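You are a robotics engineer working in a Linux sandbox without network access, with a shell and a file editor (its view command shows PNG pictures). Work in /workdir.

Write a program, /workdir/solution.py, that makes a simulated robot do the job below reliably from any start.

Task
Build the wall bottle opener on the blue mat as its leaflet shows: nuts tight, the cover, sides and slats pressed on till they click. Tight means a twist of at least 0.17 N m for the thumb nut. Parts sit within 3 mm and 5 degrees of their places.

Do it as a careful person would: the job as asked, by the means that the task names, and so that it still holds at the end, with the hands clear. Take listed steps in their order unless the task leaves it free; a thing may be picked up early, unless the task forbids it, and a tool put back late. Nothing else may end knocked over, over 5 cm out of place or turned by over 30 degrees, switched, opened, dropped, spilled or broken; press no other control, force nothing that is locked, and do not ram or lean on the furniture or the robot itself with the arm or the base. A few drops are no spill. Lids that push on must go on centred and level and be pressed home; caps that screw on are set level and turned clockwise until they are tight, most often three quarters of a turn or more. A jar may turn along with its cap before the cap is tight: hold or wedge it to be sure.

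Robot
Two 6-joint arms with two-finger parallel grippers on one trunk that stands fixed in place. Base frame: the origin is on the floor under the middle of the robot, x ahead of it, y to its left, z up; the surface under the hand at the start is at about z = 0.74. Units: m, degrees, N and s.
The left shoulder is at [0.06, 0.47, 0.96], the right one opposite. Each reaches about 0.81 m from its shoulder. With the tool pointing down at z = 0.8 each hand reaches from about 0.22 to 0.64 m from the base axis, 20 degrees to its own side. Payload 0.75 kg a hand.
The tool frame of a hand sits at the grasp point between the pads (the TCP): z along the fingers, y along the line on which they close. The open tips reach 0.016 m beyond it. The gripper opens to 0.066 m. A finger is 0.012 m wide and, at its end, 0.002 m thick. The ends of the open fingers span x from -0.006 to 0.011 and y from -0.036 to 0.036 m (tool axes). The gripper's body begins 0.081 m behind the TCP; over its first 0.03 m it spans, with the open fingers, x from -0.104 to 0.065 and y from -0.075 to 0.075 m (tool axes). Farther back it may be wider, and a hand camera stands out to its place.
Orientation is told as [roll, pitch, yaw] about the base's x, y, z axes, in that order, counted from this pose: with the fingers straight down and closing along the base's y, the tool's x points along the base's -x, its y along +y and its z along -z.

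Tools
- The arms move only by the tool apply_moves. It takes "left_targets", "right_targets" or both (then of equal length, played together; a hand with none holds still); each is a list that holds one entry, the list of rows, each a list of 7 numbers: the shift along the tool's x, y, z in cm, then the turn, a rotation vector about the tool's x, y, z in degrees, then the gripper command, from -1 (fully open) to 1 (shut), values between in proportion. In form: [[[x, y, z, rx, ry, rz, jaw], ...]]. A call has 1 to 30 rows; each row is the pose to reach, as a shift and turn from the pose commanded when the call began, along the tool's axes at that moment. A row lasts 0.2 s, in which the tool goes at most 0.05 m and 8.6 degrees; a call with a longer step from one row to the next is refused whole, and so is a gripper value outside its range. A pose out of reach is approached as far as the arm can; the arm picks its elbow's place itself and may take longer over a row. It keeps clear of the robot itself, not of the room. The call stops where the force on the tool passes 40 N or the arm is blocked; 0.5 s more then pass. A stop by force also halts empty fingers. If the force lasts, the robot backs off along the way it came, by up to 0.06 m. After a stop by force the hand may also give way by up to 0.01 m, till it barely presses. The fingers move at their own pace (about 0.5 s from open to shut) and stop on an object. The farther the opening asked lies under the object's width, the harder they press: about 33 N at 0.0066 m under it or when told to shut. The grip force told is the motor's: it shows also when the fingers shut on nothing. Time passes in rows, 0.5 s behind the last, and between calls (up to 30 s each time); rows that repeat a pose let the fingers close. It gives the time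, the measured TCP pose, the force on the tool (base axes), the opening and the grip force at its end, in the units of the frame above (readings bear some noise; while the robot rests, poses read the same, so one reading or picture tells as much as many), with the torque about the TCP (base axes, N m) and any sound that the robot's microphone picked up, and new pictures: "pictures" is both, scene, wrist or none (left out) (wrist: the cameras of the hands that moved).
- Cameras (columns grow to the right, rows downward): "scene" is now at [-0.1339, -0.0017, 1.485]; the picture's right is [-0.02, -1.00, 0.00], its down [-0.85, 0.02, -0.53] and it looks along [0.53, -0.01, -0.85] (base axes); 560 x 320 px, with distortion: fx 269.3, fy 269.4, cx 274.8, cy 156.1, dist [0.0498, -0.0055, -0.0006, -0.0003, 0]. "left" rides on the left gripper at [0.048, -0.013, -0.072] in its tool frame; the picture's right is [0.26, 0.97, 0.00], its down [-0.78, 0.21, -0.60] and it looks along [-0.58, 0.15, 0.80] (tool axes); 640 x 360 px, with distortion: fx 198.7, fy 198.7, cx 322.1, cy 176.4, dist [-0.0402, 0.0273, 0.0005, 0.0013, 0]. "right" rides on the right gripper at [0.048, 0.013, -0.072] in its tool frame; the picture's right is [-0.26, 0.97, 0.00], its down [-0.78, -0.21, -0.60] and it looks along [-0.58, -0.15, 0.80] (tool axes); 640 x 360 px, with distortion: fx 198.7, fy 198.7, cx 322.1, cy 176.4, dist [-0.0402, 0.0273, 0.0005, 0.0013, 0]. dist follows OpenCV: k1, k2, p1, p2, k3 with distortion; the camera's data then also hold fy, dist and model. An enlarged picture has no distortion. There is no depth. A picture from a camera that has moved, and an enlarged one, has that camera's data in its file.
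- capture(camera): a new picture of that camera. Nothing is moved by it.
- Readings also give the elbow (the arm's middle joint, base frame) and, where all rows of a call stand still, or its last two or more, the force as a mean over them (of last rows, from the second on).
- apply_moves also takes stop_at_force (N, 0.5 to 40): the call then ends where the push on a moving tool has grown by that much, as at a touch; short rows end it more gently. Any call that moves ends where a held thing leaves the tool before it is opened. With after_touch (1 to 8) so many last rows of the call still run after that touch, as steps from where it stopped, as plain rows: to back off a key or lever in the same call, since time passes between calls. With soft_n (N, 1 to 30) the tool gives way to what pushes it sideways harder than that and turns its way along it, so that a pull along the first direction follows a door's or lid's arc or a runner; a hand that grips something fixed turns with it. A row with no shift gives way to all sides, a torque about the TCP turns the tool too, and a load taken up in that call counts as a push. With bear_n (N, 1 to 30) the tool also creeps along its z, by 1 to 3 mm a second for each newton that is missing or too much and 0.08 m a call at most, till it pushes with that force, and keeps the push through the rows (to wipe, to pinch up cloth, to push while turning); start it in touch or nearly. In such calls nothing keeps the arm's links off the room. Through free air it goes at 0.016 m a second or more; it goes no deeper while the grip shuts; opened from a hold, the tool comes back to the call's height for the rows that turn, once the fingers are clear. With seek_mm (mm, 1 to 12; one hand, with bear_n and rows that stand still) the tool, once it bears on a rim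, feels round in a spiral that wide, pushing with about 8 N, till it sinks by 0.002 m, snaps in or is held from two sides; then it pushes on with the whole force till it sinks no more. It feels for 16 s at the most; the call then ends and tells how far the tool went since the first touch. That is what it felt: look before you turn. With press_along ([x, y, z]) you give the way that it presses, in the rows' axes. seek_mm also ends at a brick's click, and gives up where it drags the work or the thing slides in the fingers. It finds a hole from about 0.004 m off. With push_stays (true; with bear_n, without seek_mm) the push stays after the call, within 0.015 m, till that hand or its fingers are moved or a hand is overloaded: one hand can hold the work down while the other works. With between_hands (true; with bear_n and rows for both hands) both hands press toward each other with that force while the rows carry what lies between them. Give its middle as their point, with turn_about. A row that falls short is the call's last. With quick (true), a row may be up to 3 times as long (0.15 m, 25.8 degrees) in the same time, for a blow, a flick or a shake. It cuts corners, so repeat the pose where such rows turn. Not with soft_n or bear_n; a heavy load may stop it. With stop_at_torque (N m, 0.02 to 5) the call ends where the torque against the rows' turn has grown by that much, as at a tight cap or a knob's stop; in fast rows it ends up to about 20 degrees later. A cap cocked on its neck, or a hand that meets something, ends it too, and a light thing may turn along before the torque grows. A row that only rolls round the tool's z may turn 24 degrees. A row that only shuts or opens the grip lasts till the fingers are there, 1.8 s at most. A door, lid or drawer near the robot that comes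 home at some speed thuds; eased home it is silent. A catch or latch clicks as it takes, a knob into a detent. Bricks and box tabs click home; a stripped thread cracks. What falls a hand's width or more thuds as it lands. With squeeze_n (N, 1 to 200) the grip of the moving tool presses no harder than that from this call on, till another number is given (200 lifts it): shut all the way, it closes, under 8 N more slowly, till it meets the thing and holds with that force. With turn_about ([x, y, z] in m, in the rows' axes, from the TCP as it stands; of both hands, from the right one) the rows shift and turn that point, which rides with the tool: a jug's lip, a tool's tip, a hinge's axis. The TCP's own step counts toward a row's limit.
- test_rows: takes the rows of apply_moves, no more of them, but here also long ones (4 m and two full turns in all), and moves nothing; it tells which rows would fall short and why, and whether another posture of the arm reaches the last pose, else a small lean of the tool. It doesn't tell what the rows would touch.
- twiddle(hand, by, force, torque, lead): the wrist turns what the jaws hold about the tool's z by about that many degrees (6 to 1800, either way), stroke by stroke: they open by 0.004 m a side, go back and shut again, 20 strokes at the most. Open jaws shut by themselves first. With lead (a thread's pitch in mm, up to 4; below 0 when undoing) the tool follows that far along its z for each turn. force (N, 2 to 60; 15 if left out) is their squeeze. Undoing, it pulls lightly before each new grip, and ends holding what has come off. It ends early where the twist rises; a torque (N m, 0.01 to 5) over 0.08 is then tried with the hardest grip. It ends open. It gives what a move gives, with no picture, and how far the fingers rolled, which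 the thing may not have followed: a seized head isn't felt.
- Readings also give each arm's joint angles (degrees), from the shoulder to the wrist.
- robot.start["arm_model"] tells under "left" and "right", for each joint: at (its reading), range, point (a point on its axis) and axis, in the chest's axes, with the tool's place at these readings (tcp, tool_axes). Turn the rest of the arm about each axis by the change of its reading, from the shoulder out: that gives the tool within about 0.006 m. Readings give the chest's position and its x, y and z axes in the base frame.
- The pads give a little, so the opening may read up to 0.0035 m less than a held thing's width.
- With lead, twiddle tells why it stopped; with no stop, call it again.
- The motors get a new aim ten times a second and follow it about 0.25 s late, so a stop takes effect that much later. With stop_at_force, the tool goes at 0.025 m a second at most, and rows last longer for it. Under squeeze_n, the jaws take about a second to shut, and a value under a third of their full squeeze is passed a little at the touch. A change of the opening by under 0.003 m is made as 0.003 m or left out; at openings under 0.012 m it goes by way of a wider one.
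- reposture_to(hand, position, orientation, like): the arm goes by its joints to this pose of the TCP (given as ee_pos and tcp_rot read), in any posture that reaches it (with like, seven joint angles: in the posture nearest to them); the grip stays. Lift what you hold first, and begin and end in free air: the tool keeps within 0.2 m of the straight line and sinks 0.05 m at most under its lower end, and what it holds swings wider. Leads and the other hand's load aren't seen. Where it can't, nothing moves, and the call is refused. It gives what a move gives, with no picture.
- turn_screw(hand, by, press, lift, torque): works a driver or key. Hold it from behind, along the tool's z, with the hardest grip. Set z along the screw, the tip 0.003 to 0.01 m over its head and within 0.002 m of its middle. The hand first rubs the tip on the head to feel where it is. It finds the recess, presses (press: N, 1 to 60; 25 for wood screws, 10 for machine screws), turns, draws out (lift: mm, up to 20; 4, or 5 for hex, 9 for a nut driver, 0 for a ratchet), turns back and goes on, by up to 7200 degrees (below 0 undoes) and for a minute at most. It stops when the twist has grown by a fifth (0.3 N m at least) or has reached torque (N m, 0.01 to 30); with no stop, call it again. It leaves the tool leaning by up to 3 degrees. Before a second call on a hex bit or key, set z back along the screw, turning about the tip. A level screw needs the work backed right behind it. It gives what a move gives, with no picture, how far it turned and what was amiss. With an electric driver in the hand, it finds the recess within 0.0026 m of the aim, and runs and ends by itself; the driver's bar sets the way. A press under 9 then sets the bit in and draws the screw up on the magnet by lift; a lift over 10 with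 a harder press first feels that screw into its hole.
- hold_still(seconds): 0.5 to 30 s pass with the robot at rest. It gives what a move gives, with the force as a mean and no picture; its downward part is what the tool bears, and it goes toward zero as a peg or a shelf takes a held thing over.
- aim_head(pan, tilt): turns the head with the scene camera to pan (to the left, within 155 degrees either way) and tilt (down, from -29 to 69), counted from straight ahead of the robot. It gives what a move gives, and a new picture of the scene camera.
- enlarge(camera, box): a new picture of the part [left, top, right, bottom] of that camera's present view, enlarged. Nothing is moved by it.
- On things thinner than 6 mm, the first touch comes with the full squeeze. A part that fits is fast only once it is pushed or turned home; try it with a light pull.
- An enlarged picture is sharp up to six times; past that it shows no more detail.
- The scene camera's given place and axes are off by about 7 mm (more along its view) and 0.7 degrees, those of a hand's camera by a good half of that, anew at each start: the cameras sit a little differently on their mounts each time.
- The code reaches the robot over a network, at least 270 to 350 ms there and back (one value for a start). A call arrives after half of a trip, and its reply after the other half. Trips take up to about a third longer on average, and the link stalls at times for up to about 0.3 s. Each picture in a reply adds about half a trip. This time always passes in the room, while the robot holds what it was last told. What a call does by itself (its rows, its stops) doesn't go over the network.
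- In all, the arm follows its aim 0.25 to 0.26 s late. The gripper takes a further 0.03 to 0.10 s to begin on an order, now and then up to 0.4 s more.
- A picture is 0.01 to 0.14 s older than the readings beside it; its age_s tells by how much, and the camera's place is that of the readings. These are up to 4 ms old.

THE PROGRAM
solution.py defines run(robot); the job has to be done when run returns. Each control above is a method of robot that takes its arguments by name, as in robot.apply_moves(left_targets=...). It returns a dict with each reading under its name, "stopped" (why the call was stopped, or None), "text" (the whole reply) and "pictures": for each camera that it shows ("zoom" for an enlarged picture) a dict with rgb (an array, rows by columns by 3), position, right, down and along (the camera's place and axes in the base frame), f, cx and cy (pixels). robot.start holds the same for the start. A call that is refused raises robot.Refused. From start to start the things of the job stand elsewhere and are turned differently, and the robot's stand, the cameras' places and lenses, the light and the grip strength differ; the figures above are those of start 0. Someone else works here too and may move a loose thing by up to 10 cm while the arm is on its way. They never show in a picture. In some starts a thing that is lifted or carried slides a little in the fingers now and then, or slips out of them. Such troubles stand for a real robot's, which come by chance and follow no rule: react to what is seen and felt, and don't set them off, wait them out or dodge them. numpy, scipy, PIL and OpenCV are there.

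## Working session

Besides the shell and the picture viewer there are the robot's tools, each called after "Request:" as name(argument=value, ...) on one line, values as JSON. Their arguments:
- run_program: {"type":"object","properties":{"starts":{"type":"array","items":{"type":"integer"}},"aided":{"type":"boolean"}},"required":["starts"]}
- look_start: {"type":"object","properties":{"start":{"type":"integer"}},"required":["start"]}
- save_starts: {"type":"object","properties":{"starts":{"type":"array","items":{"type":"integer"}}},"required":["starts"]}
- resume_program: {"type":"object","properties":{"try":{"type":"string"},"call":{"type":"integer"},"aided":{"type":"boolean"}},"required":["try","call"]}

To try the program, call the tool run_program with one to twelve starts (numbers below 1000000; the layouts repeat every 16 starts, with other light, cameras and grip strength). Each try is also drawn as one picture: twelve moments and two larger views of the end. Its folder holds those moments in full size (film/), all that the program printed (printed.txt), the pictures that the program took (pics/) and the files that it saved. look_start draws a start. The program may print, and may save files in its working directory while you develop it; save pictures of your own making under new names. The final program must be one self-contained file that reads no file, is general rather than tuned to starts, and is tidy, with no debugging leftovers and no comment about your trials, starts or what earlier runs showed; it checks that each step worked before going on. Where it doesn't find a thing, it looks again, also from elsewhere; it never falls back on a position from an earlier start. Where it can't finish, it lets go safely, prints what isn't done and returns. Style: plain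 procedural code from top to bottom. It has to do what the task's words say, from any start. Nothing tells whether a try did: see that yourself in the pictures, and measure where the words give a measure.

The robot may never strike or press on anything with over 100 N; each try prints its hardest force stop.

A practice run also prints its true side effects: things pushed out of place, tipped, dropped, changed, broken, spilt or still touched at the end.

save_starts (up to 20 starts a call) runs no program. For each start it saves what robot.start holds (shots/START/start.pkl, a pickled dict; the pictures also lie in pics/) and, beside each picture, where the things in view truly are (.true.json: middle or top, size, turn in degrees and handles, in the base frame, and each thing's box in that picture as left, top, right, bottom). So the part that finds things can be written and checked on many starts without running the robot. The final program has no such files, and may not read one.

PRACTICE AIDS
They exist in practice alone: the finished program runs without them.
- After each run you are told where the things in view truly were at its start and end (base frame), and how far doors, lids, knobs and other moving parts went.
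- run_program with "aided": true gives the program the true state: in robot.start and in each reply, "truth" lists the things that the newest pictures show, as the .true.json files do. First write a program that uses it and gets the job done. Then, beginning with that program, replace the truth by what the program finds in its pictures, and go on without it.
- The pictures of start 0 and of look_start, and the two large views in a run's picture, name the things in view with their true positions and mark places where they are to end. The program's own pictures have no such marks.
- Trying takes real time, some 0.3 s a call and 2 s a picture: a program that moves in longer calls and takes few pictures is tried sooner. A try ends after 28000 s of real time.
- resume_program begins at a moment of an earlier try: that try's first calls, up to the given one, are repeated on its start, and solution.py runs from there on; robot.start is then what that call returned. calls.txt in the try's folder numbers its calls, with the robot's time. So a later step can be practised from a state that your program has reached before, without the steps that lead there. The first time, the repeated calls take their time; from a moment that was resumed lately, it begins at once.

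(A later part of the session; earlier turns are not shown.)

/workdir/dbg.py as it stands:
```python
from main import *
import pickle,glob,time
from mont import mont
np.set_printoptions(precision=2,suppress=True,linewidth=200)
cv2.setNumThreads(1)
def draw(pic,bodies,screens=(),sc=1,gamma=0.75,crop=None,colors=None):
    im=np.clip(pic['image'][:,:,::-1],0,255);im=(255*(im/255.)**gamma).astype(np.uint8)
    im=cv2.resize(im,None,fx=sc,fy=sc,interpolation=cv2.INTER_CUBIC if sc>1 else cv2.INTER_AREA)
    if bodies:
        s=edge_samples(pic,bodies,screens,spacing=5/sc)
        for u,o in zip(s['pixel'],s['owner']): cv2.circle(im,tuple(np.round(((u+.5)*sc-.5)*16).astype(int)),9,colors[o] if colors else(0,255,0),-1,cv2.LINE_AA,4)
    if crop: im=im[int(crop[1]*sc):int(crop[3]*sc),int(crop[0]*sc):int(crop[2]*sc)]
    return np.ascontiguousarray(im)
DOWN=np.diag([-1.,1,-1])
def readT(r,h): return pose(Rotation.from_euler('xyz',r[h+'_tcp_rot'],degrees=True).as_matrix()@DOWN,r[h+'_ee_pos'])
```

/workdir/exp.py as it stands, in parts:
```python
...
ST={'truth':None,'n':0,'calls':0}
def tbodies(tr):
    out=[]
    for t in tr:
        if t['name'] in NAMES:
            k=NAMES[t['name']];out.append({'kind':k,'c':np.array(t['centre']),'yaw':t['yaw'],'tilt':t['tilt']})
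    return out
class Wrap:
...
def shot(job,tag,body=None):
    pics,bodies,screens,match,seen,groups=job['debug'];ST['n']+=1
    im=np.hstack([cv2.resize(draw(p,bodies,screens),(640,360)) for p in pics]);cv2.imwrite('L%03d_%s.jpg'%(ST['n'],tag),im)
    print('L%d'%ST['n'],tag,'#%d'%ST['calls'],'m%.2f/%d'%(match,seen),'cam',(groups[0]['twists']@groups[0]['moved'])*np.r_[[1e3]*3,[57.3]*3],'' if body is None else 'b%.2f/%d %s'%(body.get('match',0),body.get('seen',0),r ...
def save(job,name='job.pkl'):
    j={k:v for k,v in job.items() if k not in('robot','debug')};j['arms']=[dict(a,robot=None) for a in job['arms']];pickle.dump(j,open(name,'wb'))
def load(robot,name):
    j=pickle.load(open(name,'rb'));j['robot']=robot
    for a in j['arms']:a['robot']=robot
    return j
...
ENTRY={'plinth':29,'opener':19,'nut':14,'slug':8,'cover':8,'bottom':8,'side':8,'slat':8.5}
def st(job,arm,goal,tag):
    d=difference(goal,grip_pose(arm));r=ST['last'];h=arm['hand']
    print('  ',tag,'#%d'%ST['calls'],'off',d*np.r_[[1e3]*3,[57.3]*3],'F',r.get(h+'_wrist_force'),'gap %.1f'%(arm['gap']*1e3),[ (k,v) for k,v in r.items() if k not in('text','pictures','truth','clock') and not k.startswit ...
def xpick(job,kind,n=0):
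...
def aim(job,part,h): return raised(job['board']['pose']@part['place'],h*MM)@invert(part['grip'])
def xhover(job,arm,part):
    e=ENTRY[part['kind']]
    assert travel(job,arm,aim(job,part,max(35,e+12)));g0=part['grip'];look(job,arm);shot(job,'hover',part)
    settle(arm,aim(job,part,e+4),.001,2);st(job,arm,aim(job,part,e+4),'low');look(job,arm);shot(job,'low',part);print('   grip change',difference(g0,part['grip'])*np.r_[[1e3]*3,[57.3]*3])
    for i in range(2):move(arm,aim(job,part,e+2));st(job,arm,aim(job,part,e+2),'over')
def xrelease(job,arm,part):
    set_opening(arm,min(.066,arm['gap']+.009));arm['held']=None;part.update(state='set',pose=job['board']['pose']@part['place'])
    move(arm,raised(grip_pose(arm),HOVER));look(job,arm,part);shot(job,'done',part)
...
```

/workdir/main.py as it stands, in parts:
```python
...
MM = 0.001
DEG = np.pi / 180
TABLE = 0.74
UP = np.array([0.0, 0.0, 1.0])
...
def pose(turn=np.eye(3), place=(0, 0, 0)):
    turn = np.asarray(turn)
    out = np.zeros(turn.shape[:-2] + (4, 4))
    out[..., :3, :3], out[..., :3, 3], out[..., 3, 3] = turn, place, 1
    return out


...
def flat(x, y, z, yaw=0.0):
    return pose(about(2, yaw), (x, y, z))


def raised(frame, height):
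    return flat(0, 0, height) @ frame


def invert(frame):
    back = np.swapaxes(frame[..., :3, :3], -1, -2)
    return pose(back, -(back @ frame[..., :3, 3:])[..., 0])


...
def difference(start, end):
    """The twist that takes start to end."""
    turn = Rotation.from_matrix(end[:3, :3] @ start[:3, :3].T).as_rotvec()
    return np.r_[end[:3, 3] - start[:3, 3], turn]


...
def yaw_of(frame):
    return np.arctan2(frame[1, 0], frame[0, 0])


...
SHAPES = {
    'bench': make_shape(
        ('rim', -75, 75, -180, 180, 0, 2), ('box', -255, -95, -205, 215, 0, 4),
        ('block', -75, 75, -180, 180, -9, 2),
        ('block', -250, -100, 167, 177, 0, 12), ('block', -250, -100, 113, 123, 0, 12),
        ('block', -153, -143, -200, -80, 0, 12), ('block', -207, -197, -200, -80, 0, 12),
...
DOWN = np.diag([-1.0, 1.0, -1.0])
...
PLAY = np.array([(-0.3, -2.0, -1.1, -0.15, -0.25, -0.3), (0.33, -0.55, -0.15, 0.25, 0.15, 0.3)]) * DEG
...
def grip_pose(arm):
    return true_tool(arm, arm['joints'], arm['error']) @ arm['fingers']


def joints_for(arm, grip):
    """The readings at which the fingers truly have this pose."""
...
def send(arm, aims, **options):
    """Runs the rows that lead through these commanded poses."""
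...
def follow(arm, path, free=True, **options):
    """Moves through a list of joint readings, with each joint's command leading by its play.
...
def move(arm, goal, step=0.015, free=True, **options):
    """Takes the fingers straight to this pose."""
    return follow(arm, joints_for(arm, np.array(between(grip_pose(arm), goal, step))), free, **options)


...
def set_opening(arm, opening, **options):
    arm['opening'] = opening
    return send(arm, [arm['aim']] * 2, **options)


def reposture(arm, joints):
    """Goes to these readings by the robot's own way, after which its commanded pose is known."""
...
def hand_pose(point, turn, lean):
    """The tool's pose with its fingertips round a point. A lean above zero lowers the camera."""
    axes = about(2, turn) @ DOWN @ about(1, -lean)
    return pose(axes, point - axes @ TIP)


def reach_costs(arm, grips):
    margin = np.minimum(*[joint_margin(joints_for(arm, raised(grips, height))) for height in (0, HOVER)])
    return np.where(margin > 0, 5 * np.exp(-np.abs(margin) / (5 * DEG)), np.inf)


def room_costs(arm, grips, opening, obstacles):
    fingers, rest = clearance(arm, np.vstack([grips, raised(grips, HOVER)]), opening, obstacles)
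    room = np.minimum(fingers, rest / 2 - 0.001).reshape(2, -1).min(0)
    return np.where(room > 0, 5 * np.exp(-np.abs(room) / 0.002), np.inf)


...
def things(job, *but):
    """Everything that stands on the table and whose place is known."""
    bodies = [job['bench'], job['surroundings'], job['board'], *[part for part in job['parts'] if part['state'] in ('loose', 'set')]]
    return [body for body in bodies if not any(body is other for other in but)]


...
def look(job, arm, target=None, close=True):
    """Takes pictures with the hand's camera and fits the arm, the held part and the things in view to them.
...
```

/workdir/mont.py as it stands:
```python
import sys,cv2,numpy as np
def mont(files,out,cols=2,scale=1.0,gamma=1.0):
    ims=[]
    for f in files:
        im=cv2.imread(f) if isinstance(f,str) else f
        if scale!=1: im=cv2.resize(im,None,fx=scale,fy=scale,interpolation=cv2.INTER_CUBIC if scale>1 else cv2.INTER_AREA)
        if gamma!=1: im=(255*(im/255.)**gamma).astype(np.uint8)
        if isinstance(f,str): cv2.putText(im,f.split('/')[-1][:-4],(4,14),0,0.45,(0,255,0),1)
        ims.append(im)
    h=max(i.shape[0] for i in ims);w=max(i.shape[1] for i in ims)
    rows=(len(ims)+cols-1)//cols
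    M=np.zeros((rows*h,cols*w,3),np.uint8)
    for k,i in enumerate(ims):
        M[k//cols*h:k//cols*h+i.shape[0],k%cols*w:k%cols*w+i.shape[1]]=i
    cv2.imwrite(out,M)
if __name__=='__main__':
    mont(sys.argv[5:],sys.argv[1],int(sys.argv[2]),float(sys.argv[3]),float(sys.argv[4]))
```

Request:
run_program(starts=[0,2])

```text
start 0: the program ran to its end; ended at 194 s after 149 calls; force stops 0; side effects: none; picture: runs/014_start0/film.png
truly, at the start (base frame, m): back board middle [0.535, 0.04, 0.766], turned -90.0 degrees; pale plinth middle [0.32, 0.185, 0.757], turned -90.0 degrees; cast opener middle [0.394, 0.184, 0.762], turned -89.0 degrees; crate bottom middle [0.413, 0.04, 0.771], turned -90.0 degrees; magnet slug middle [0.259, 0.128, 0.75], turned -24.0 degrees; thumb nut middle [0.631, 0.213, 0.75], turned -102.0 degrees; crate side middle [0.313, 0.04, 0.777], turned -90.0 degrees; crate slat middle [0.358, -0.044, 0.757], turned -86.0 degrees; thumb nut middle [0.525, 0.255, 0.75], turned -102.0 degrees; crate side middle [0.363, 0.04, 0.777], turned -90.0 degrees; crate slat middle [0.36, -0.14, 0.757], turned -90.0 degrees; magnet cover middle [0.601, -0.193, 0.753], turned 38.0 degrees; end panel middle [0.505, 0.305, 0.874], turned 0.0 degrees; end panel middle [0.505, 0.368, 0.874], turned 0.0 degrees; long divider middle [0.335, 0.408, 0.786], turned -90.0 degrees; short divider middle [0.505, 0.433, 0.781], turned 0.0 degrees
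truly, at the end (base frame, m): back board middle [0.535, 0.04, 0.766], turned -90.0 degrees; pale plinth middle [0.32, 0.185, 0.757], turned -90.0 degrees; cast opener middle [0.394, 0.184, 0.762], turned -89.0 degrees; crate bottom middle [0.413, 0.04, 0.771], turned -90.0 degrees; magnet slug middle [0.259, 0.128, 0.75], turned -24.0 degrees; thumb nut middle [0.631, 0.213, 0.75], turned -102.0 degrees; crate side middle [0.313, 0.04, 0.777], turned -90.0 degrees; crate slat middle [0.358, -0.044, 0.757], turned -86.0 degrees; thumb nut middle [0.525, 0.255, 0.75], turned -102.0 degrees; crate side middle [0.363, 0.04, 0.777], turned -90.0 degrees; crate slat middle [0.36, -0.14, 0.757], turned -90.0 degrees; magnet cover middle [0.601, -0.193, 0.753], turned 38.0 degrees; leaflet middle [0.779, 0.09, 0.873], turned -96.0 degrees; long divider middle [0.335, 0.408, 0.786], turned -90.0 degrees; end panel middle [0.505, 0.368, 0.874], turned 0.0 degrees; end panel middle [0.505, 0.305, 0.874], turned 0.0 degrees
move [0.8 0.7 1.5 0.1 0.1 0.2] n 2.8 nudged [0.3 0.4 3.9 0.2 0.3 0.2] after [1.2 0.3 2.  0.2 0.5 0.3] max [2.8 2.6 0.5 4.9]
move [0.8 0.6 0.5 0.2 0.2 0.2] n 1.3 nudged [0.3 0.3 1.4 0.1 0.1 0.2] after [0.6 0.9 0.9 0.2 0.2 0.2] max [0.9 0.8 2.  1.5]
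move [0.7 0.8 1.8 0.2 0.3 0.2] n 2.9 nudged [0.6 0.8 1.5 0.2 0.3 0.1] after [0.7 1.  1.9 0.2 0.5 0.1] max [3.7 1.2 2.4 4. ]

start 2: the program ran to its end; ended at 196 s after 147 calls; force stops 0; side effects: none; picture: runs/014_start2/film.png
truly, at the start (base frame, m): back board middle [0.585, 0.04, 0.766], turned -90.0 degrees; pale plinth middle [0.37, 0.185, 0.757], turned -90.0 degrees; cast opener middle [0.467, 0.163, 0.762], turned -55.0 degrees; crate bottom middle [0.463, 0.04, 0.771], turned -90.0 degrees; magnet slug middle [0.613, -0.174, 0.75], turned 7.0 degrees; crate side middle [0.363, 0.04, 0.777], turned -90.0 degrees; crate slat middle [0.412, -0.078, 0.757], turned -97.0 degrees; thumb nut middle [0.508, 0.256, 0.75], turned -148.0 degrees; crate side middle [0.413, 0.04, 0.777], turned -90.0 degrees; crate slat middle [0.413, -0.135, 0.757], turned -90.0 degrees; magnet cover middle [0.673, -0.207, 0.753], turned -135.0 degrees; end panel middle [0.555, 0.305, 0.874], turned 0.0 degrees; end panel middle [0.555, 0.368, 0.874], turned 0.0 degrees; long divider middle [0.385, 0.408, 0.786], turned -90.0 degrees; short divider middle [0.555, 0.433, 0.781], turned 0.0 degrees; short divider middle [0.555, 0.493, 0.781], turned 0.0 degrees
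truly, at the end (base frame, m): back board middle [0.585, 0.04, 0.766], turned -90.0 degrees; pale plinth middle [0.37, 0.185, 0.757], turned -90.0 degrees; cast opener middle [0.467, 0.163, 0.762], turned -55.0 degrees; crate bottom middle [0.463, 0.04, 0.771], turned -90.0 degrees; magnet slug middle [0.613, -0.174, 0.75], turned 7.0 degrees; thumb nut middle [0.501, 0.043, 0.75], turned 69.0 degrees; crate side middle [0.363, 0.04, 0.777], turned -90.0 degrees; crate slat middle [0.412, -0.078, 0.757], turned -97.0 degrees; thumb nut middle [0.508, 0.256, 0.75], turned -148.0 degrees; crate side middle [0.413, 0.04, 0.777], turned -90.0 degrees; crate slat middle [0.413, -0.135, 0.757], turned -90.0 degrees; magnet cover middle [0.673, -0.207, 0.753], turned -135.0 degrees; leaflet middle [0.83, 0.032, 0.873], turned -89.0 degrees; long divider middle [0.385, 0.408, 0.786], turned -90.0 degrees; end panel middle [0.555, 0.305, 0.874], turned 0.0 degrees; end panel middle [0.555, 0.368, 0.874], turned 0.0 degrees
move [0.5 0.6 1.9 0.1 0.2 0.1] n 1.7 nudged [0.3 0.2 2.6 0.1 0.2 0.1] after [0.8 0.4 1.1 0.2 0.2 0.3] max [2.9 1.6 0.9 1.7]
move [0.6 0.6 1.4 0.2 0.1 0.1] n 1.8 nudged [0.4 0.4 2.5 0.2 0.2 0.1] after [0.8 0.8 1.7 0.3 0.2 0.2] max [2.3 1.9 1.5 3. ]
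move [0.9 1.1 1.7 0.2 0.2 0.2] n 3.3 nudged [0.3 0.3 1.8 0.3 0.4 0.2] after [0.6 0.4 1.4 0.3 0.4 0.2] max [3.8 0.7 0.9 2.5]
```

```bash
cd /workdir; cat > solution.py <<'E'
import sys; sys.path.insert(0,'/workdir')
from exp import *
def run(robot):
    robot=Wrap(robot);job=load(robot,'/workdir/runs/010_start0/job.pkl');arm=job['arms'][0];part=arm['held'];arm['play']=PLAY.copy()
    move(arm,aim(job,part,30));move(arm,aim(job,part,17),step=.005);st(job,arm,aim(job,part,0),'over')
    d=(grip_pose(arm)[:3,:3].T@-UP).tolist()
    r=main.send(arm,[arm['aim']]*8,bear_n=5,press_along=d);st(job,arm,aim(job,part,0),'bear');look(job,arm);shot(job,'bear',part)
    r=main.send(arm,[arm['aim']]*3,bear_n=8,press_along=d,seek_mm=3);st(job,arm,aim(job,part,0),'seek');look(job,arm);shot(job,'seek',part)
    P=job['board']['pose']@part['place'];T=np.arange(0,360,10)
    for lean in(10,20,30,40,50):
        G=P@hand_pose(np.array([0,0,.012]),T*DEG,lean*DEG);G=pose(np.eye(3))@G
        c=reach_costs(arm,G)+room_costs(arm,G,.034,things(job));print(lean,T[c<6])
    print('now',np.degrees(yaw_of(invert(P)@grip_pose(arm)@pose(DOWN))))
    save(job);print(ST['calls'])
E
```

```text
(no output)
```

Request:
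resume_program(try="010_start0", call=74, aided=true)

```text
start 0: the program crashed; ended at 123 s after 3 calls; force stops 0; side effects: op casting is still touched; picture: runs/015_start0/film.png
truly, at the start (base frame, m): back board middle [0.535, 0.04, 0.766], turned -90.0 degrees; pale plinth middle [0.32, 0.185, 0.757], turned -90.0 degrees; cast opener middle [0.394, 0.184, 0.762], turned -89.0 degrees; crate bottom middle [0.413, 0.04, 0.771], turned -90.0 degrees; magnet slug middle [0.259, 0.128, 0.75], turned -24.0 degrees; thumb nut middle [0.631, 0.213, 0.75], turned -102.0 degrees; crate side middle [0.313, 0.04, 0.777], turned -90.0 degrees; crate slat middle [0.358, -0.044, 0.757], turned -86.0 degrees; thumb nut middle [0.525, 0.255, 0.75], turned -102.0 degrees; crate side middle [0.363, 0.04, 0.777], turned -90.0 degrees; crate slat middle [0.36, -0.14, 0.757], turned -90.0 degrees; magnet cover middle [0.601, -0.193, 0.753], turned 38.0 degrees; end panel middle [0.505, 0.305, 0.874], turned 0.0 degrees; end panel middle [0.505, 0.368, 0.874], turned 0.0 degrees; long divider middle [0.335, 0.408, 0.786], turned -90.0 degrees; short divider middle [0.505, 0.433, 0.781], turned 0.0 degrees
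truly, at the end (base frame, m): back board middle [0.535, 0.04, 0.766], turned -90.0 degrees; pale plinth middle [0.535, 0.131, 0.767], turned 90.0 degrees; cast opener middle [0.527, 0.138, 0.809], turned -130.0 degrees; crate bottom middle [0.413, 0.04, 0.771], turned -90.0 degrees; magnet slug middle [0.259, 0.128, 0.75], turned -24.0 degrees; thumb nut middle [0.631, 0.213, 0.75], turned -102.0 degrees; crate side middle [0.313, 0.04, 0.777], turned -90.0 degrees; crate slat middle [0.358, -0.044, 0.757], turned -86.0 degrees; thumb nut middle [0.525, 0.255, 0.75], turned -102.0 degrees; crate side middle [0.363, 0.04, 0.777], turned -90.0 degrees; crate slat middle [0.36, -0.14, 0.757], turned -90.0 degrees; magnet cover middle [0.601, -0.193, 0.753], turned 38.0 degrees; end panel middle [0.505, 0.305, 0.874], turned 0.0 degrees; end panel middle [0.505, 0.368, 0.874], turned 0.0 degrees; leaflet middle [0.779, 0.09, 0.873], turned -96.0 degrees; short divider middle [0.505, 0.433, 0.781], turned 0.0 degrees
Traceback (most recent call last):
  File "solution.py", line 5, in run
    move(arm,aim(job,part,30));move(arm,aim(job,part,17),step=.005);st(job,arm,aim(job,part,0),'over')
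                               ~~~~^^^^^^^^^^^^^^^^^^^^^^^^^^^^^^^^
  File "/workdir/main.py", line 817, in move
    return follow(arm, joints_for(arm, np.array(between(grip_pose(arm), goal, step))), free, **options)
  File "/workdir/main.py", line 805, in follow
    reply = send(arm, aims[first:first + 20], **options)
  File "/workdir/exp.py", line 74, in lsend
    q0=arm['joints'].copy();a0=joints_at(arm['hand'],arm['aim']);r=_send(arm,aims,**k);h=arm['hand']
                                                                   ~~~~~^^^^^^^^^^^^^^
  File "/workdir/main.py", line 780, in send
    reply = arm['robot'].apply_moves(**{arm['hand'] + '_targets': [rows]}, **options)
  File "/workdir/exp.py", line 22, in g
    r=f(**k);ST['calls']+=1;ST['last']=r
Refused: row 1 steps farther than a row can; nothing moved
```

```bash
cd /workdir; tail -1 runs/010_start0/calls.txt
```

```text
108 160.4 s apply_moves
```

Request:
resume_program(try="010_start0", call=108, aided=true)

```text
start 0: the program ran to its end; ended at 184 s after 8 calls; force stops 0; side effects: op nut1 is still touched; picture: runs/016_start0/film.png
truly, at the start (base frame, m): back board middle [0.535, 0.04, 0.766], turned -90.0 degrees; pale plinth middle [0.32, 0.185, 0.757], turned -90.0 degrees; cast opener middle [0.394, 0.184, 0.762], turned -89.0 degrees; crate bottom middle [0.413, 0.04, 0.771], turned -90.0 degrees; magnet slug middle [0.259, 0.128, 0.75], turned -24.0 degrees; thumb nut middle [0.631, 0.213, 0.75], turned -102.0 degrees; crate side middle [0.313, 0.04, 0.777], turned -90.0 degrees; crate slat middle [0.358, -0.044, 0.757], turned -86.0 degrees; thumb nut middle [0.525, 0.255, 0.75], turned -102.0 degrees; crate side middle [0.363, 0.04, 0.777], turned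 -90.0 degrees; crate slat middle [0.36, -0.14, 0.757], turned -90.0 degrees; magnet cover middle [0.601, -0.193, 0.753], turned 38.0 degrees; end panel middle [0.505, 0.305, 0.874], turned 0.0 degrees; end panel middle [0.505, 0.368, 0.874], turned 0.0 degrees; long divider middle [0.335, 0.408, 0.786], turned -90.0 degrees; short divider middle [0.505, 0.433, 0.781], turned 0.0 degrees
truly, at the end (base frame, m): back board middle [0.535, 0.042, 0.766], turned -90.0 degrees; pale plinth middle [0.534, 0.133, 0.767], turned 90.0 degrees; cast opener middle [0.534, 0.133, 0.782], turned -90.0 degrees; crate bottom middle [0.413, 0.04, 0.771], turned -90.0 degrees; magnet slug middle [0.259, 0.128, 0.75], turned -24.0 degrees; thumb nut middle [0.631, 0.213, 0.75], turned -102.0 degrees; crate side middle [0.313, 0.04, 0.777], turned -90.0 degrees; crate slat middle [0.358, -0.044, 0.757], turned -86.0 degrees; thumb nut middle [0.534, 0.177, 0.793], turned -130.0 degrees; crate side middle [0.363, 0.04, 0.777], turned -90.0 degrees; crate slat middle [0.36, -0.14, 0.757], turned -90.0 degrees; magnet cover middle [0.601, -0.193, 0.753], turned 38.0 degrees; end panel middle [0.505, 0.305, 0.874], turned 0.0 degrees; end panel middle [0.505, 0.368, 0.874], turned 0.0 degrees; leaflet middle [0.779, 0.09, 0.873], turned -96.0 degrees; short divider middle [0.505, 0.433, 0.781], turned 0.0 degrees
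   over #2 off [-0.6 -1.2 18.1 -0.3  0.2  0.1] F [0.1, -0.2, 3.7] gap 22.7 []
   bear #3 off [-0.1 -1.   5.9 -0.  -0.1  0.1] F [-5.6, 3.4, 9.7] gap 22.7 []
L1 bear #5 m0.78/917 cam [-0.2 -0.   0.2 -0.  -0.1 -0.1] b0.82/238 true [-135.    0.   51.] err [ 0.6 -0.1  0.8] yaw 0.0 tilt 0.2/0.0
   seek #6 off [ 0.3  1.6  3.8 -1.2 -0.8 -3.2] F [-7.7, -0.3, 10.3] gap 22.4 [('the left tool went since the first touch', [0.0009, 0.0024, -0.0025])]
L2 seek #8 m0.80/946 cam [ 0.1 -0.2  0.   0.  -0.1 -0.1] b0.81/238 true [-135.   -1.   51.] err [0.6 0.7 0.8] yaw 0.0 tilt 0.3/0.0
10 [  0  10  20  30  40  50  60  70  80  90 100 110 120 130 140 150 160 190 200 210 220 230 240 250 260 270 280 290 300 310 320 330 340 350]
20 [  0  10  20  30  40  50  60  70  80  90 100 110 340 350]
30 [  0  10  20  30  40  50  60  70  80  90 100]
40 [10 20 30 40 50 60 70 80 90]
50 [10 20 30 40 50 60 70 80]
now 37.45394004881564
8
```

```bash
cd /workdir; tail -1 runs/016_start0/calls.txt; cat >> exp.py <<'E'
def tr(robot,hand,*kinds):
    robot.capture(camera=hand);T=tbodies(ST['truth'])
    return ' '.join('%s %s %.0f'%(t['kind'][:3],np.round(t['c']*1e3).astype(int),t['yaw']) for t in T if t['kind'] in kinds and (t['kind']=='board' or t['c'][2]>.765))
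E
cat > solution.py <<'E'
import sys; sys.path.insert(0,'/workdir')
from exp import *
def run(robot):
    robot=Wrap(robot);job=load(robot,'/workdir/runs/016_start0/job.pkl');arm=job['arms'][0];part=arm['held']
    set_opening(arm,.034);arm['held']=None;part.update(state='set');reposture(arm,arm['joints'])
    def G(turn,dz=0):
        P=job['board']['pose']@part['place'];P=pose(P[:3,:3],np.r_[P[:2,3],part['pose'][2,3]+dz])
        return P@hand_pose(np.array([0,0,.0145]),turn*DEG,20*DEG)
    move(arm,G(40,.002));arc=np.linspace(100,-20,16)
    follow(arm,joints_for(arm,np.array([G(t,.001) for t in np.linspace(40,100,9)])))
    for k in range(14):
        look(job,arm,part,close=False);z=(part['pose'][2,3]-TABLE-.037)*1e3
        move(arm,G(100));set_opening(arm,0);a=difference(G(100),grip_pose(arm))
        r=follow(arm,joints_for(arm,np.array([G(t,-.002) for t in arc[1:]])),free=False);b=difference(G(-20),grip_pose(arm))
        print(k,'#%d'%ST['calls'],'a',a[:3]*1e3,'b',b[:3]*1e3,'%.1f'%(b[5]/DEG),'F',r['left_wrist_force'],'M',r['left_moment'][2],'gap',r['left_finger_gap'],tr(robot,'left','nut','board'),[x for x in r['text'].split('\n') if 'sound' in x or 'hear' in x])
        set_opening(arm,.034);part['pose']=raised(part['pose'],-.0003)
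        follow(arm,joints_for(arm,np.array([G(t) for t in arc[::-1][1:]])))
    save(job)
E
```

```text
116 184.0 s enlarge
```

Request:
resume_program(try="016_start0", call=116, aided=true)

```text
start 0: the program ran to its end; ended at 481 s after 130 calls; force stops 0; side effects: none; picture: runs/017_start0/film.png
truly, at the start (base frame, m): back board middle [0.535, 0.04, 0.766], turned -90.0 degrees; pale plinth middle [0.32, 0.185, 0.757], turned -90.0 degrees; cast opener middle [0.394, 0.184, 0.762], turned -89.0 degrees; crate bottom middle [0.413, 0.04, 0.771], turned -90.0 degrees; magnet slug middle [0.259, 0.128, 0.75], turned -24.0 degrees; thumb nut middle [0.631, 0.213, 0.75], turned -102.0 degrees; crate side middle [0.313, 0.04, 0.777], turned -90.0 degrees; crate slat middle [0.358, -0.044, 0.757], turned -86.0 degrees; thumb nut middle [0.525, 0.255, 0.75], turned -102.0 degrees; crate side middle [0.363, 0.04, 0.777], turned -90.0 degrees; crate slat middle [0.36, -0.14, 0.757], turned -90.0 degrees; magnet cover middle [0.601, -0.193, 0.753], turned 38.0 degrees; end panel middle [0.505, 0.305, 0.874], turned 0.0 degrees; end panel middle [0.505, 0.368, 0.874], turned 0.0 degrees; long divider middle [0.335, 0.408, 0.786], turned -90.0 degrees; short divider middle [0.505, 0.433, 0.781], turned 0.0 degrees
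truly, at the end (base frame, m): back board middle [0.523, 0.05, 0.766], turned -85.0 degrees; pale plinth middle [0.515, 0.14, 0.767], turned 95.0 degrees; cast opener middle [0.515, 0.14, 0.782], turned -85.0 degrees; crate bottom middle [0.413, 0.04, 0.771], turned -90.0 degrees; magnet slug middle [0.259, 0.128, 0.75], turned -24.0 degrees; thumb nut middle [0.631, 0.213, 0.75], turned -102.0 degrees; crate side middle [0.313, 0.04, 0.777], turned -90.0 degrees; crate slat middle [0.358, -0.044, 0.757], turned -86.0 degrees; thumb nut middle [0.511, 0.184, 0.789], turned -1.0 degrees; crate side middle [0.363, 0.04, 0.777], turned -90.0 degrees; crate slat middle [0.36, -0.14, 0.757], turned -90.0 degrees; magnet cover middle [0.601, -0.193, 0.753], turned 38.0 degrees; end panel middle [0.505, 0.305, 0.874], turned 0.0 degrees; end panel middle [0.505, 0.368, 0.874], turned 0.0 degrees; short divider middle [0.505, 0.433, 0.781], turned 0.0 degrees; leaflet middle [0.779, 0.09, 0.873], turned -96.0 degrees
0 #9 a [-0.7 -1.5 -0.8] b [ 0.6  0.3 -1.4] -0.2 F [-12.3, 6.0, 2.7] M 0.1 gap 0.0224 boa [535  43 766] -90 nut [534 178 793] 111 []
1 #18 a [-0.2  0.9 -2.4] b [-0.5 -0.7 -2.9] -0.1 F [-9.3, 3.6, -0.1] M 0.08 gap 0.0224 boa [533  44 766] -89 nut [532 179 793] -8 []
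2 #27 a [-0.4  0.4 -3.2] b [-0.9 -0.5 -3.6] -0.5 F [-10.3, 4.3, 0.7] M 0.06 gap 0.0224 boa [532  45 766] -89 nut [529 180 792] -127 []
3 #36 a [-0.2  0.5 -3.3] b [-1.9 -0.7 -3.5] -0.3 F [-10.0, 3.8, 1.6] M 0.09 gap 0.0224 boa [530  46 766] -88 nut [524 180 792] 114 []
4 #45 a [-0.3  0.9 -1.9] b [-1.5 -1.9 -2.2] -0.7 F [-11.1, 4.1, 0.5] M 0.09 gap 0.0224 boa [530  46 766] -88 nut [524 181 792] -6 []
5 #54 a [-0.9  1.9 -1.6] b [-0.9 -2.1 -2. ] -0.4 F [-9.0, 2.7, -0.7] M 0.09 gap 0.0224 boa [528  47 766] -87 nut [521 182 791] -125 []
6 #63 a [-0.5  1.1 -2.2] b [-0.4 -1.7 -2.4] -0.4 F [-9.2, 4.3, 0.7] M 0.11 gap 0.0224 boa [527  47 766] -87 nut [519 182 791] 115 []
7 #72 a [-0.4 -0.5  0. ] b [ 1.1 -1.1 -0.2] 0.0 F [-9.4, 4.7, 2.0] M 0.09 gap 0.0224 boa [528  47 766] -87 nut [520 182 791] -3 []
8 #81 a [0.2 0.8 0.2] b [ 1.  -1.5 -0.2] -0.2 F [-7.4, 3.4, 1.0] M 0.07 gap 0.0224 boa [527  48 766] -87 nut [519 182 790] -123 []
9 #90 a [-1.6  2.5 -3.7] b [-1.  -1.7 -3.7] -0.4 F [-8.5, 4.2, -0.4] M 0.1 gap 0.0224 boa [525  48 766] -86 nut [515 183 790] 118 []
10 #99 a [-1.1  0.1 -2.4] b [-0.9 -1.4 -2.8] -0.5 F [-6.1, 2.4, 2.2] M 0.08 gap 0.0224 boa [526  48 766] -86 nut [516 183 790] -3 []
11 #108 a [-2.2  2.3 -3. ] b [-0.9 -2.1 -3.1] -0.5 F [-10.1, 4.6, 0.0] M 0.05 gap 0.0224 boa [524  49 766] -85 nut [513 184 789] -122 []
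12 #117 a [-1.1  1.  -2.2] b [-0.  -1.6 -2.3] -0.4 F [-9.0, 3.7, 0.4] M 0.1 gap 0.0224 boa [524  49 766] -85 nut [513 184 789] 118 []
13 #126 a [-0.5  0.1 -2.3] b [-0.9 -0.7 -2.5] -0.2 F [-7.1, 3.5, 1.4] M 0.11 gap 0.0224 boa [523  50 766] -85 nut [511 184 789] -1 []
```

```bash
cd /workdir; tail -1 runs/017_start0/calls.txt
cat > solution.py <<'E'
import sys; sys.path.insert(0,'/workdir')
from exp import *
def run(robot):
    robot=Wrap(robot);job=load(robot,'/workdir/runs/017_start0/job.pkl');arm=job['arms'][0];part=[p for p in job['parts'] if p['kind']=='nut' and p['state']=='set'][0]
    def G(turn,dz=0):
        P=job['board']['pose']@part['place'];P=pose(P[:3,:3],np.r_[P[:2,3],TABLE+.038])
        return P@hand_pose(np.array([0,0,.0165+dz]),turn*DEG,20*DEG)
    arc=np.linspace(100,-20,19)
    for k in range(7):
        look(job,arm,part,close=False)
        move(arm,G(100));r=set_opening(arm,0);o=[]
        for i in range(6):
            r=follow(arm,joints_for(arm,np.array([G(t) for t in arc[1+3*i:4+3*i]])),free=False);b=difference(G(arc[3+3*i]),grip_pose(arm))
            o.append('%.2f/%.1f'%(r['left_moment'][2],b[5]/DEG)+''.join(str(v) for kk,v in r.items() if 'sound' in kk or 'mic' in kk))
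        print(k,'#%d'%ST['calls'],' '.join(o),'f',r['left_finger_force'],tr(robot,'left','nut','board'))
        set_opening(arm,.034)
        follow(arm,joints_for(arm,np.array([G(t) for t in arc[::-1][1:]])))
    save(job)
E
```

```text
246 480.6 s apply_moves
```

Request:
resume_program(try="017_start0", call=246, aided=true)

```text
start 0: the program ran to its end; ended at 610 s after 84 calls; force stops 0; side effects: none; picture: runs/018_start0/film.png
truly, at the start (base frame, m): back board middle [0.535, 0.04, 0.766], turned -90.0 degrees; pale plinth middle [0.32, 0.185, 0.757], turned -90.0 degrees; cast opener middle [0.394, 0.184, 0.762], turned -89.0 degrees; crate bottom middle [0.413, 0.04, 0.771], turned -90.0 degrees; magnet slug middle [0.259, 0.128, 0.75], turned -24.0 degrees; thumb nut middle [0.631, 0.213, 0.75], turned -102.0 degrees; crate side middle [0.313, 0.04, 0.777], turned -90.0 degrees; crate slat middle [0.358, -0.044, 0.757], turned -86.0 degrees; thumb nut middle [0.525, 0.255, 0.75], turned -102.0 degrees; crate side middle [0.363, 0.04, 0.777], turned -90.0 degrees; crate slat middle [0.36, -0.14, 0.757], turned -90.0 degrees; magnet cover middle [0.601, -0.193, 0.753], turned 38.0 degrees; end panel middle [0.505, 0.305, 0.874], turned 0.0 degrees; end panel middle [0.505, 0.368, 0.874], turned 0.0 degrees; long divider middle [0.335, 0.408, 0.786], turned -90.0 degrees; short divider middle [0.505, 0.433, 0.781], turned 0.0 degrees
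truly, at the end (base frame, m): back board middle [0.523, 0.053, 0.766], turned -84.0 degrees; pale plinth middle [0.513, 0.142, 0.767], turned 96.0 degrees; cast opener middle [0.514, 0.142, 0.782], turned -84.0 degrees; crate bottom middle [0.413, 0.04, 0.771], turned -90.0 degrees; magnet slug middle [0.259, 0.128, 0.75], turned -24.0 degrees; thumb nut middle [0.631, 0.213, 0.75], turned -102.0 degrees; crate side middle [0.313, 0.04, 0.777], turned -90.0 degrees; crate slat middle [0.358, -0.044, 0.757], turned -86.0 degrees; thumb nut middle [0.508, 0.187, 0.787], turned -157.0 degrees; crate side middle [0.363, 0.04, 0.777], turned -90.0 degrees; crate slat middle [0.36, -0.14, 0.757], turned -90.0 degrees; magnet cover middle [0.601, -0.193, 0.753], turned 38.0 degrees; end panel middle [0.505, 0.305, 0.874], turned 0.0 degrees; end panel middle [0.505, 0.368, 0.874], turned 0.0 degrees; short divider middle [0.505, 0.433, 0.781], turned 0.0 degrees; leaflet middle [0.779, 0.09, 0.873], turned -96.0 degrees
0 #9 0.21/0.2 0.15/-0.2 0.13/0.0 0.13/-0.2 0.07/-0.1 0.12/-0.4 f 32.7 boa [522  51 766] -84 nut [507 185 788] -121
1 #21 0.15/-0.2 0.21/-0.3 0.10/-0.2 0.05/-0.3 0.06/-0.2 0.10/-0.5 f 32.8 boa [522  51 766] -83 nut [506 185 788] 120
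2 #33 0.21/0.0 0.21/0.0 0.12/0.0 0.13/-0.1 0.08/-0.2 0.08/-0.4 f 32.7 boa [521  52 766] -83 nut [504 186 788] 0
3 #45 0.19/0.1 0.18/-0.2 0.15/-0.1 0.13/-0.1 0.10/-0.4 0.12/-0.3 f 33.0 boa [521  53 766] -83 nut [504 187 787] -120
4 #57 0.37/0.7 0.57/1.0 0.32/0.6 0.31/0.5 0.46/0.8 0.14/-0.3 f 32.8 boa [522  53 766] -83 nut [506 187 787] -154
5 #69 0.41/0.7 0.50/1.0 0.17/0.4 0.34/0.9 0.36/0.7 0.17/0.3 f 33.4 boa [523  53 766] -83 nut [507 187 787] -156
6 #81 0.47/1.1 0.50/0.9 0.27/0.7 0.41/0.9 0.33/0.5 0.16/0.2 f 33.5 boa [523  53 766] -84 nut [508 187 787] -157
```

```bash
cd /workdir; tail -1 runs/018_start0/calls.txt
cat >> exp.py <<'E'
def bear(arm,n,rows=6,**k): return main.send(arm,[arm['aim']]*rows,bear_n=n,press_along=(grip_pose(arm)[:3,:3].T@-UP).tolist(),**k)
def xinsert(job,arm,part,force=25):
    g=lambda:aim(job,part,0);e=ENTRY[part['kind']]
    bear(arm,4);st(job,arm,g(),'bear4')
    if difference(g(),grip_pose(arm))[2]>(e-2.5)*MM:bear(arm,8,2,seek_mm=3);st(job,arm,g(),'seek')
    look(job,arm);shot(job,'in',part)
    if force:
        for f in(10,force):bear(arm,f,8);st(job,arm,g(),'bear%d'%f)
    reposture(arm,arm['joints']);st(job,arm,g(),'relax')
E
cat > solution.py <<'E'
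import sys; sys.path.insert(0,'/workdir')
from exp import *
def run(robot):
    robot=Wrap(robot);job=load(robot,'/workdir/runs/018_start0/job.pkl');arm=job['arms'][0]
    nut=[p for p in job['parts'] if p['kind']=='nut' and p['state']=='set'][0];nut['pose']=job['board']['pose']@nut['place']
    move(arm,raised(grip_pose(arm),.04))
    job['parts'].append({'kind':'slug','shape':SHAPES['slug'],'pose':flat(.259,.128,TABLE),'state':'loose'})
    for kind in('slug','cover','bottom'):
        arm,part=xpick(job,kind);xhover(job,arm,part)
        if kind=='slug':move(arm,aim(job,part,3),step=.003,free=False);st(job,arm,aim(job,part,0),'down')
        else:xinsert(job,arm,part,25 if kind=='cover' else 0)
        xrelease(job,arm,part)
    save(job)
E
```

```text
330 610.3 s apply_moves
```

Request:
resume_program(try="018_start0", call=330, aided=true)

```text
start 0: the program ran to its end; ended at 729 s after 86 calls; force stops 0; side effects: none; picture: runs/019_start0/film.png
truly, at the start (base frame, m): back board middle [0.535, 0.04, 0.766], turned -90.0 degrees; pale plinth middle [0.32, 0.185, 0.757], turned -90.0 degrees; cast opener middle [0.394, 0.184, 0.762], turned -89.0 degrees; crate bottom middle [0.413, 0.04, 0.771], turned -90.0 degrees; magnet slug middle [0.259, 0.128, 0.75], turned -24.0 degrees; thumb nut middle [0.631, 0.213, 0.75], turned -102.0 degrees; crate side middle [0.313, 0.04, 0.777], turned -90.0 degrees; crate slat middle [0.358, -0.044, 0.757], turned -86.0 degrees; thumb nut middle [0.525, 0.255, 0.75], turned -102.0 degrees; crate side middle [0.363, 0.04, 0.777], turned -90.0 degrees; crate slat middle [0.36, -0.14, 0.757], turned -90.0 degrees; magnet cover middle [0.601, -0.193, 0.753], turned 38.0 degrees; end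 panel middle [0.505, 0.305, 0.874], turned 0.0 degrees; end panel middle [0.505, 0.368, 0.874], turned 0.0 degrees; long divider middle [0.335, 0.408, 0.786], turned -90.0 degrees; short divider middle [0.505, 0.433, 0.781], turned 0.0 degrees
truly, at the end (base frame, m): back board middle [0.532, 0.06, 0.766], turned -82.0 degrees; pale plinth middle [0.519, 0.15, 0.767], turned 98.0 degrees; cast opener middle [0.519, 0.15, 0.782], turned -82.0 degrees; crate bottom middle [0.549, -0.092, 0.786], turned -171.0 degrees; magnet slug middle [0.259, 0.128, 0.75], turned -24.0 degrees; thumb nut middle [0.631, 0.213, 0.75], turned -102.0 degrees; crate side middle [0.313, 0.04, 0.777], turned -90.0 degrees; crate slat middle [0.358, -0.044, 0.757], turned -86.0 degrees; thumb nut middle [0.512, 0.194, 0.787], turned -155.0 degrees; crate side middle [0.363, 0.04, 0.777], turned -90.0 degrees; crate slat middle [0.36, -0.14, 0.757], turned -90.0 degrees; magnet cover middle [0.534, 0.045, 0.775], turned 92.0 degrees; long divider middle [0.335, 0.408, 0.786], turned -90.0 degrees; leaflet middle [0.779, 0.09, 0.873], turned -96.0 degrees; end panel middle [0.505, 0.368, 0.874], turned 0.0 degrees; end panel middle [0.505, 0.305, 0.874], turned 0.0 degrees
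6.1, 8.2] gap 34.3 []
   seek #50 off [ 1.3  2.   0.4  1.7 -2.1  0.7] F [4.6, 5.1, -0.2] gap 33.9 [('stopped', 'stopped in row 2 (right hand): it sank and bears again, or is held from two sides; the commanded pose is now the measured one'), ('the right tool went since the first touch', [0.0002, 0.0002, -0.0066]), ('stopped in row 2 (right hand)', 'it sank and bears again, or is held from two sides; the commanded pose is now the measured one')]
L10 in #52 m0.73/693 cam [ 0.1 -0.1  0.1  0.1  0.1  0. ] b0.74/249 true [15.2  1.4 35. ] err [-1.3 -0.  -0.9] yaw 0.0 tilt 7.2/5.0
   bear10 #53 off [ 4.2  4.9  1.6 -4.6  3.8  0.6] F [-12.3, -14.5, 13.9] gap 33.9 []
   bear25 #54 off [11.  10.1 -0.6 -2.5  2.3  0.4] F [-15.2, -17.4, 24.3] gap 33.9 [('heard', 'snap')]
   relax #55 off [10.7 10.3 -0.7 -2.4  2.3  0.3] F [5.0, 4.6, 0.5] gap 33.9 []
L11 done #59 m0.27/1069 cam [-0.5  0.5 -0.3 -0.2 -0.1  0.1] b0.17/312 true [15.1 -0.1 33. ] err [ 0.9  0.1 -0. ] yaw 0.0 tilt 0.1/0.0
bottom right lean 30 at [-0.  0. 33.]
L12 bottom #62 m0.52/1548 cam [ 0.7 -0.4  0.5 -0.   0.3  0. ] b0.66/213 true [   3.2 -120.6   29. ] err [-2.3 11.7  0.4] yaw 2.1 tilt 0.0/0.0
   at part #65 off [-0.9  0.7  0.4 -0.1  0.2  0.2] F [-10.5, -11.1, 2.8] gap 22.0 []
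   shut #66 off [ 0.   1.3  0.7  0.1 -0.2  0.4] F [-5.1, -4.6, 1.6] gap 6.6 []
L13 lift #69 m0.52/1650 cam [ 0.3  0.3 -0.2  0.   0.  -0.1] b0.67/320 true [   3.5 -118.6   66. ] err [-6.1 13.7 -2. ] yaw 1.1 tilt 1.2/1.0
   grip change [-1.  -0.6  1.3  0.2  1.1 -0. ]
L14 hover #73 m0.68/822 cam [-1.9 -2.1 -5.1 -0.  -0.  -0.3] b0.79/320 true [154.6 -20.7  72. ] err [-7.8  9.  -6.6] yaw -0.7 tilt 0.2/1.0
   low #74 off [ 0.9 -0.3  0.1  0.5 -0.  -0.3] F [-11.5, -10.5, 1.9] gap 6.6 []
L15 low #76 m0.71/791 cam [ 0.1 -0.3  0.2  0.1 -0.1  0. ] b0.81/321 true [154.3  -8.6  56. ] err [-7.7  8.3 -6.5] yaw -0.4 tilt 0.7/1.0
   grip change [ 0.1  0.2 -0.6 -0.2 -0.2 -0. ]
   over #77 off [-0.4  0.2 -0.6  0.2  0.  -0. ] F [-11.1, -10.7, 2.4] gap 6.6 []
   over #78 off [ 2.4  1.3  2.7  0.1 -0.3  0.4] F [1.7, 0.4, 1.2] gap 6.6 []
   bear4 #79 off [ 3.8  2.3  3.2  0.4 -0.8  0.3] F [-0.2, -0.4, 5.7] gap 6.6 []
L16 in #81 m0.68/676 cam [-0.6  0.3  0.5 -0.1 -0.1  0. ] b0.77/235 true [152.9  -4.3  46. ] err [-5.8  7.7 -5. ] yaw -0.6 tilt 2.0/2.0
   relax #82 off [ 3.2  0.8  4.5  0.2 -2.   0.5] F [3.4, 2.3, -0.8] gap 6.6 []
L17 done #86 m0.69/656 cam [ 2.   0.4  0.6 -0.1 -0.6 -0. ] b0.68/212 true [152.9  -4.3  44. ] err [-5.7  4.3 -7.5] yaw -1.0 tilt 0.1/0.0
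```

```bash
cd /workdir; head -n -14 $(ls -d runs/* | tail -1)/printed.txt | grep -v 'grip change' | cut -c1-170
```

```text
slug left lean 25 at [ 0. -0. 12.]
L1 slug #4 m0.60/602 cam [-2.   0.9  0.1  0.1  0.3 -0.1] b0.54/134 true [-102.2 -254.7    8. ] err [-4.2  1.   0.3] yaw 0.0 tilt 0.0/0.0
   at part #7 off [ 6.5  1.5 24.  -0.6 -0.   0.2] F [0.8, -1.2, 3.7] gap 33.9 [('left hand out of reach, approached as far as the arm can', "row 1 (row 1: the arm would m
   shut #8 off [ 6.3  2.5 22.8 -0.2 -0.  -0.2] F [0.2, 0.2, 2.3] gap 0.0 []
L2 lift #11 m0.62/596 cam [-2.8  0.6 -0.8 -0.2 -0.2 -0. ] b0.39/177 true [-102.2 -254.7    8. ] err [ -4.4 -12.3   9.7] yaw 0.0 tilt 1.8/0.0
L3 hover #15 m0.64/729 cam [ 2.2 -1.  -0.4  0.1  0.1 -0.1] b0.30/180 true [-102.2 -254.7    8. ] err [113.9 245.5  44.4] yaw 0.0 tilt 6.6/0.0
   low #17 off [-1.3  2.1 -8.9  1.1 -0.  -0.4] F [12.1, -12.9, -5.1] gap 0.0 []
L4 low #19 m0.63/656 cam [ 0.5 -0.4  0.2  0.   0.1 -0.1] b0.23/132 true [-102.2 -254.7    8. ] err [118.5 255.3  28.1] yaw 0.0 tilt 1.2/0.0
   over #20 off [-0.7  1.4 -2.7  0.2  0.1  0.1] F [-10.8, 11.9, 2.2] gap 0.0 []
   over #21 off [ 0.1  1.9 -1.9  0.6  0.1  0. ] F [-1.4, 1.8, -2.3] gap 0.0 []
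   down #22 off [-0.4  1.6  0.3  0.4 -0.1 -0.2] F [-0.4, 1.9, 3.2] gap 0.0 []
L5 done #26 m0.66/606 cam [-0.  -0.  -0.3  0.  -0.  -0. ] b0.25/116 true [-102.2 -254.7    8. ] err [118.2 254.7  22. ] yaw 0.0 tilt 0.1/0.0
cover right lean 40 at [ 0. -0. 11.]
L6 cover #31 m0.76/276 cam [-1.8 -2.  -1.5 -0.1  1.   0.1] b0.71/221 true [252.8  51.9  11. ] err [ 0.2 -2.4 -0.6] yaw 0.0 tilt 0.0/0.0
   at part #34 off [-0.4 -1.  -1.1  0.   0.1 -0.1] F [-5.3, -2.9, 0.4] gap 50.0 []
   shut #35 off [-0.4 -0.4 -0.7  0.   0.3 -0.1] F [-6.2, -5.5, -1.1] gap 34.3 []
L7 lift #38 m0.68/326 cam [ 0.3  0.3  0.6  0.1 -0.  -0.1] b0.64/259 true [256.4  47.5  37. ] err [ 0.4 -1.4  0.5] yaw 0.0 tilt 2.8/2.0
L8 hover #42 m0.63/1198 cam [-1.1  0.8  0.1  0.  -0.6  0. ] b0.69/262 true [18.1  0.1 65. ] err [-0.8 -0.6  0.3] yaw 0.0 tilt 0.7/1.0
   low #44 off [-0.8 -0.9 -3.8 -0.3  0.2  0.1] F [9.5, 12.8, -2.5] gap 34.3 []
L9 low #46 m0.69/807 cam [ 0.1  0.2 -0.2  0.  -0.   0.1] b0.70/261 true [18.  -0.9 41. ] err [-1.8  0.3 -0.3] yaw 0.0 tilt 0.3/1.0
   over #47 off [-0.2  0.2 -2.1 -0.1  0.3 -0.2] F [9.1, 10.3, -2.3] gap 34.3 []
   over #48 off [-0.2  0.4 -2.3 -0.1 -0.   0. ] F [9.2, 11.2, -1.8] gap 34.3 []
   bear4 #49 off [ 1.3  1.9  7.1  0.8 -1.   0.3] F [-7.9, -6.1, 8.2] gap 34.3 []
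   seek #50 off [ 1.3  2.   0.4  1.7 -2.1  0.7] F [4.6, 5.1, -0.2] gap 33.9 [('stopped', 'stopped in row 2 (right hand): it sank and bears again, or is held from two side
L10 in #52 m0.73/693 cam [ 0.1 -0.1  0.1  0.1  0.1  0. ] b0.74/249 true [15.2  1.4 35. ] err [-1.3 -0.  -0.9] yaw 0.0 tilt 7.2/5.0
   bear10 #53 off [ 4.2  4.9  1.6 -4.6  3.8  0.6] F [-12.3, -14.5, 13.9] gap 33.9 []
   bear25 #54 off [11.  10.1 -0.6 -2.5  2.3  0.4] F [-15.2, -17.4, 24.3] gap 33.9 [('heard', 'snap')]
   relax #55 off [10.7 10.3 -0.7 -2.4  2.3  0.3] F [5.0, 4.6, 0.5] gap 33.9 []
L11 done #59 m0.27/1069 cam [-0.5  0.5 -0.3 -0.2 -0.1  0.1] b0.17/312 true [15.1 -0.1 33. ] err [ 0.9  0.1 -0. ] yaw 0.0 tilt 0.1/0.0
bottom right lean 30 at [-0.  0. 33.]
L12 bottom #62 m0.52/1548 cam [ 0.7 -0.4  0.5 -0.   0.3  0. ] b0.66/213 true [   3.2 -120.6   29. ] err [-2.3 11.7  0.4] yaw 2.1 tilt 0.0/0.0
```

```bash
cd /workdir; R=runs/019_start0; grep -h -o "left hand out of reach.*" $R/replies.txt | sort | uniq -c | cut -c1-400; grep -h -B3 -A3 heard $R/replies.txt | cut -c1-200; python3 -c "
from mont import mont;import glob
f=sorted(glob.glob('$R/L*.jpg'));mont([f[i] for i in(0,9,14)],'/workdir/v/a.png',1)"
```

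```text
      2 left hand out of reach, approached as far as the arm can: row 1 (row 1: the arm would meet the robot's body; short by 0.016 m and 0.0 degrees)
      1 left hand out of reach, approached as far as the arm can: row 2 (row 2: the arm would meet the robot's body; short by 0.01 m and 0.0 degrees)
chest position: [-0.0005, -0.0003, 0.9599]
chest axes: [[1.0, 0.0, 0.0007], [0.0, 1.0, 0.0004], [-0.0007, -0.0004, 1.0]]
head pan, tilt: [2.9, 50.0]
heard: snap
#55 reposture_to {'hand': 'right', 'position': [0.5356738392330266, 0.04374811018516665, 0.7907768996124312], 'orientation': [-7.996291998313303, -46.83081363727663, 57.07842314201968]}
clock: 690.9
left_ee_pos: [0.2436, 0.4166, 1.0578]
```

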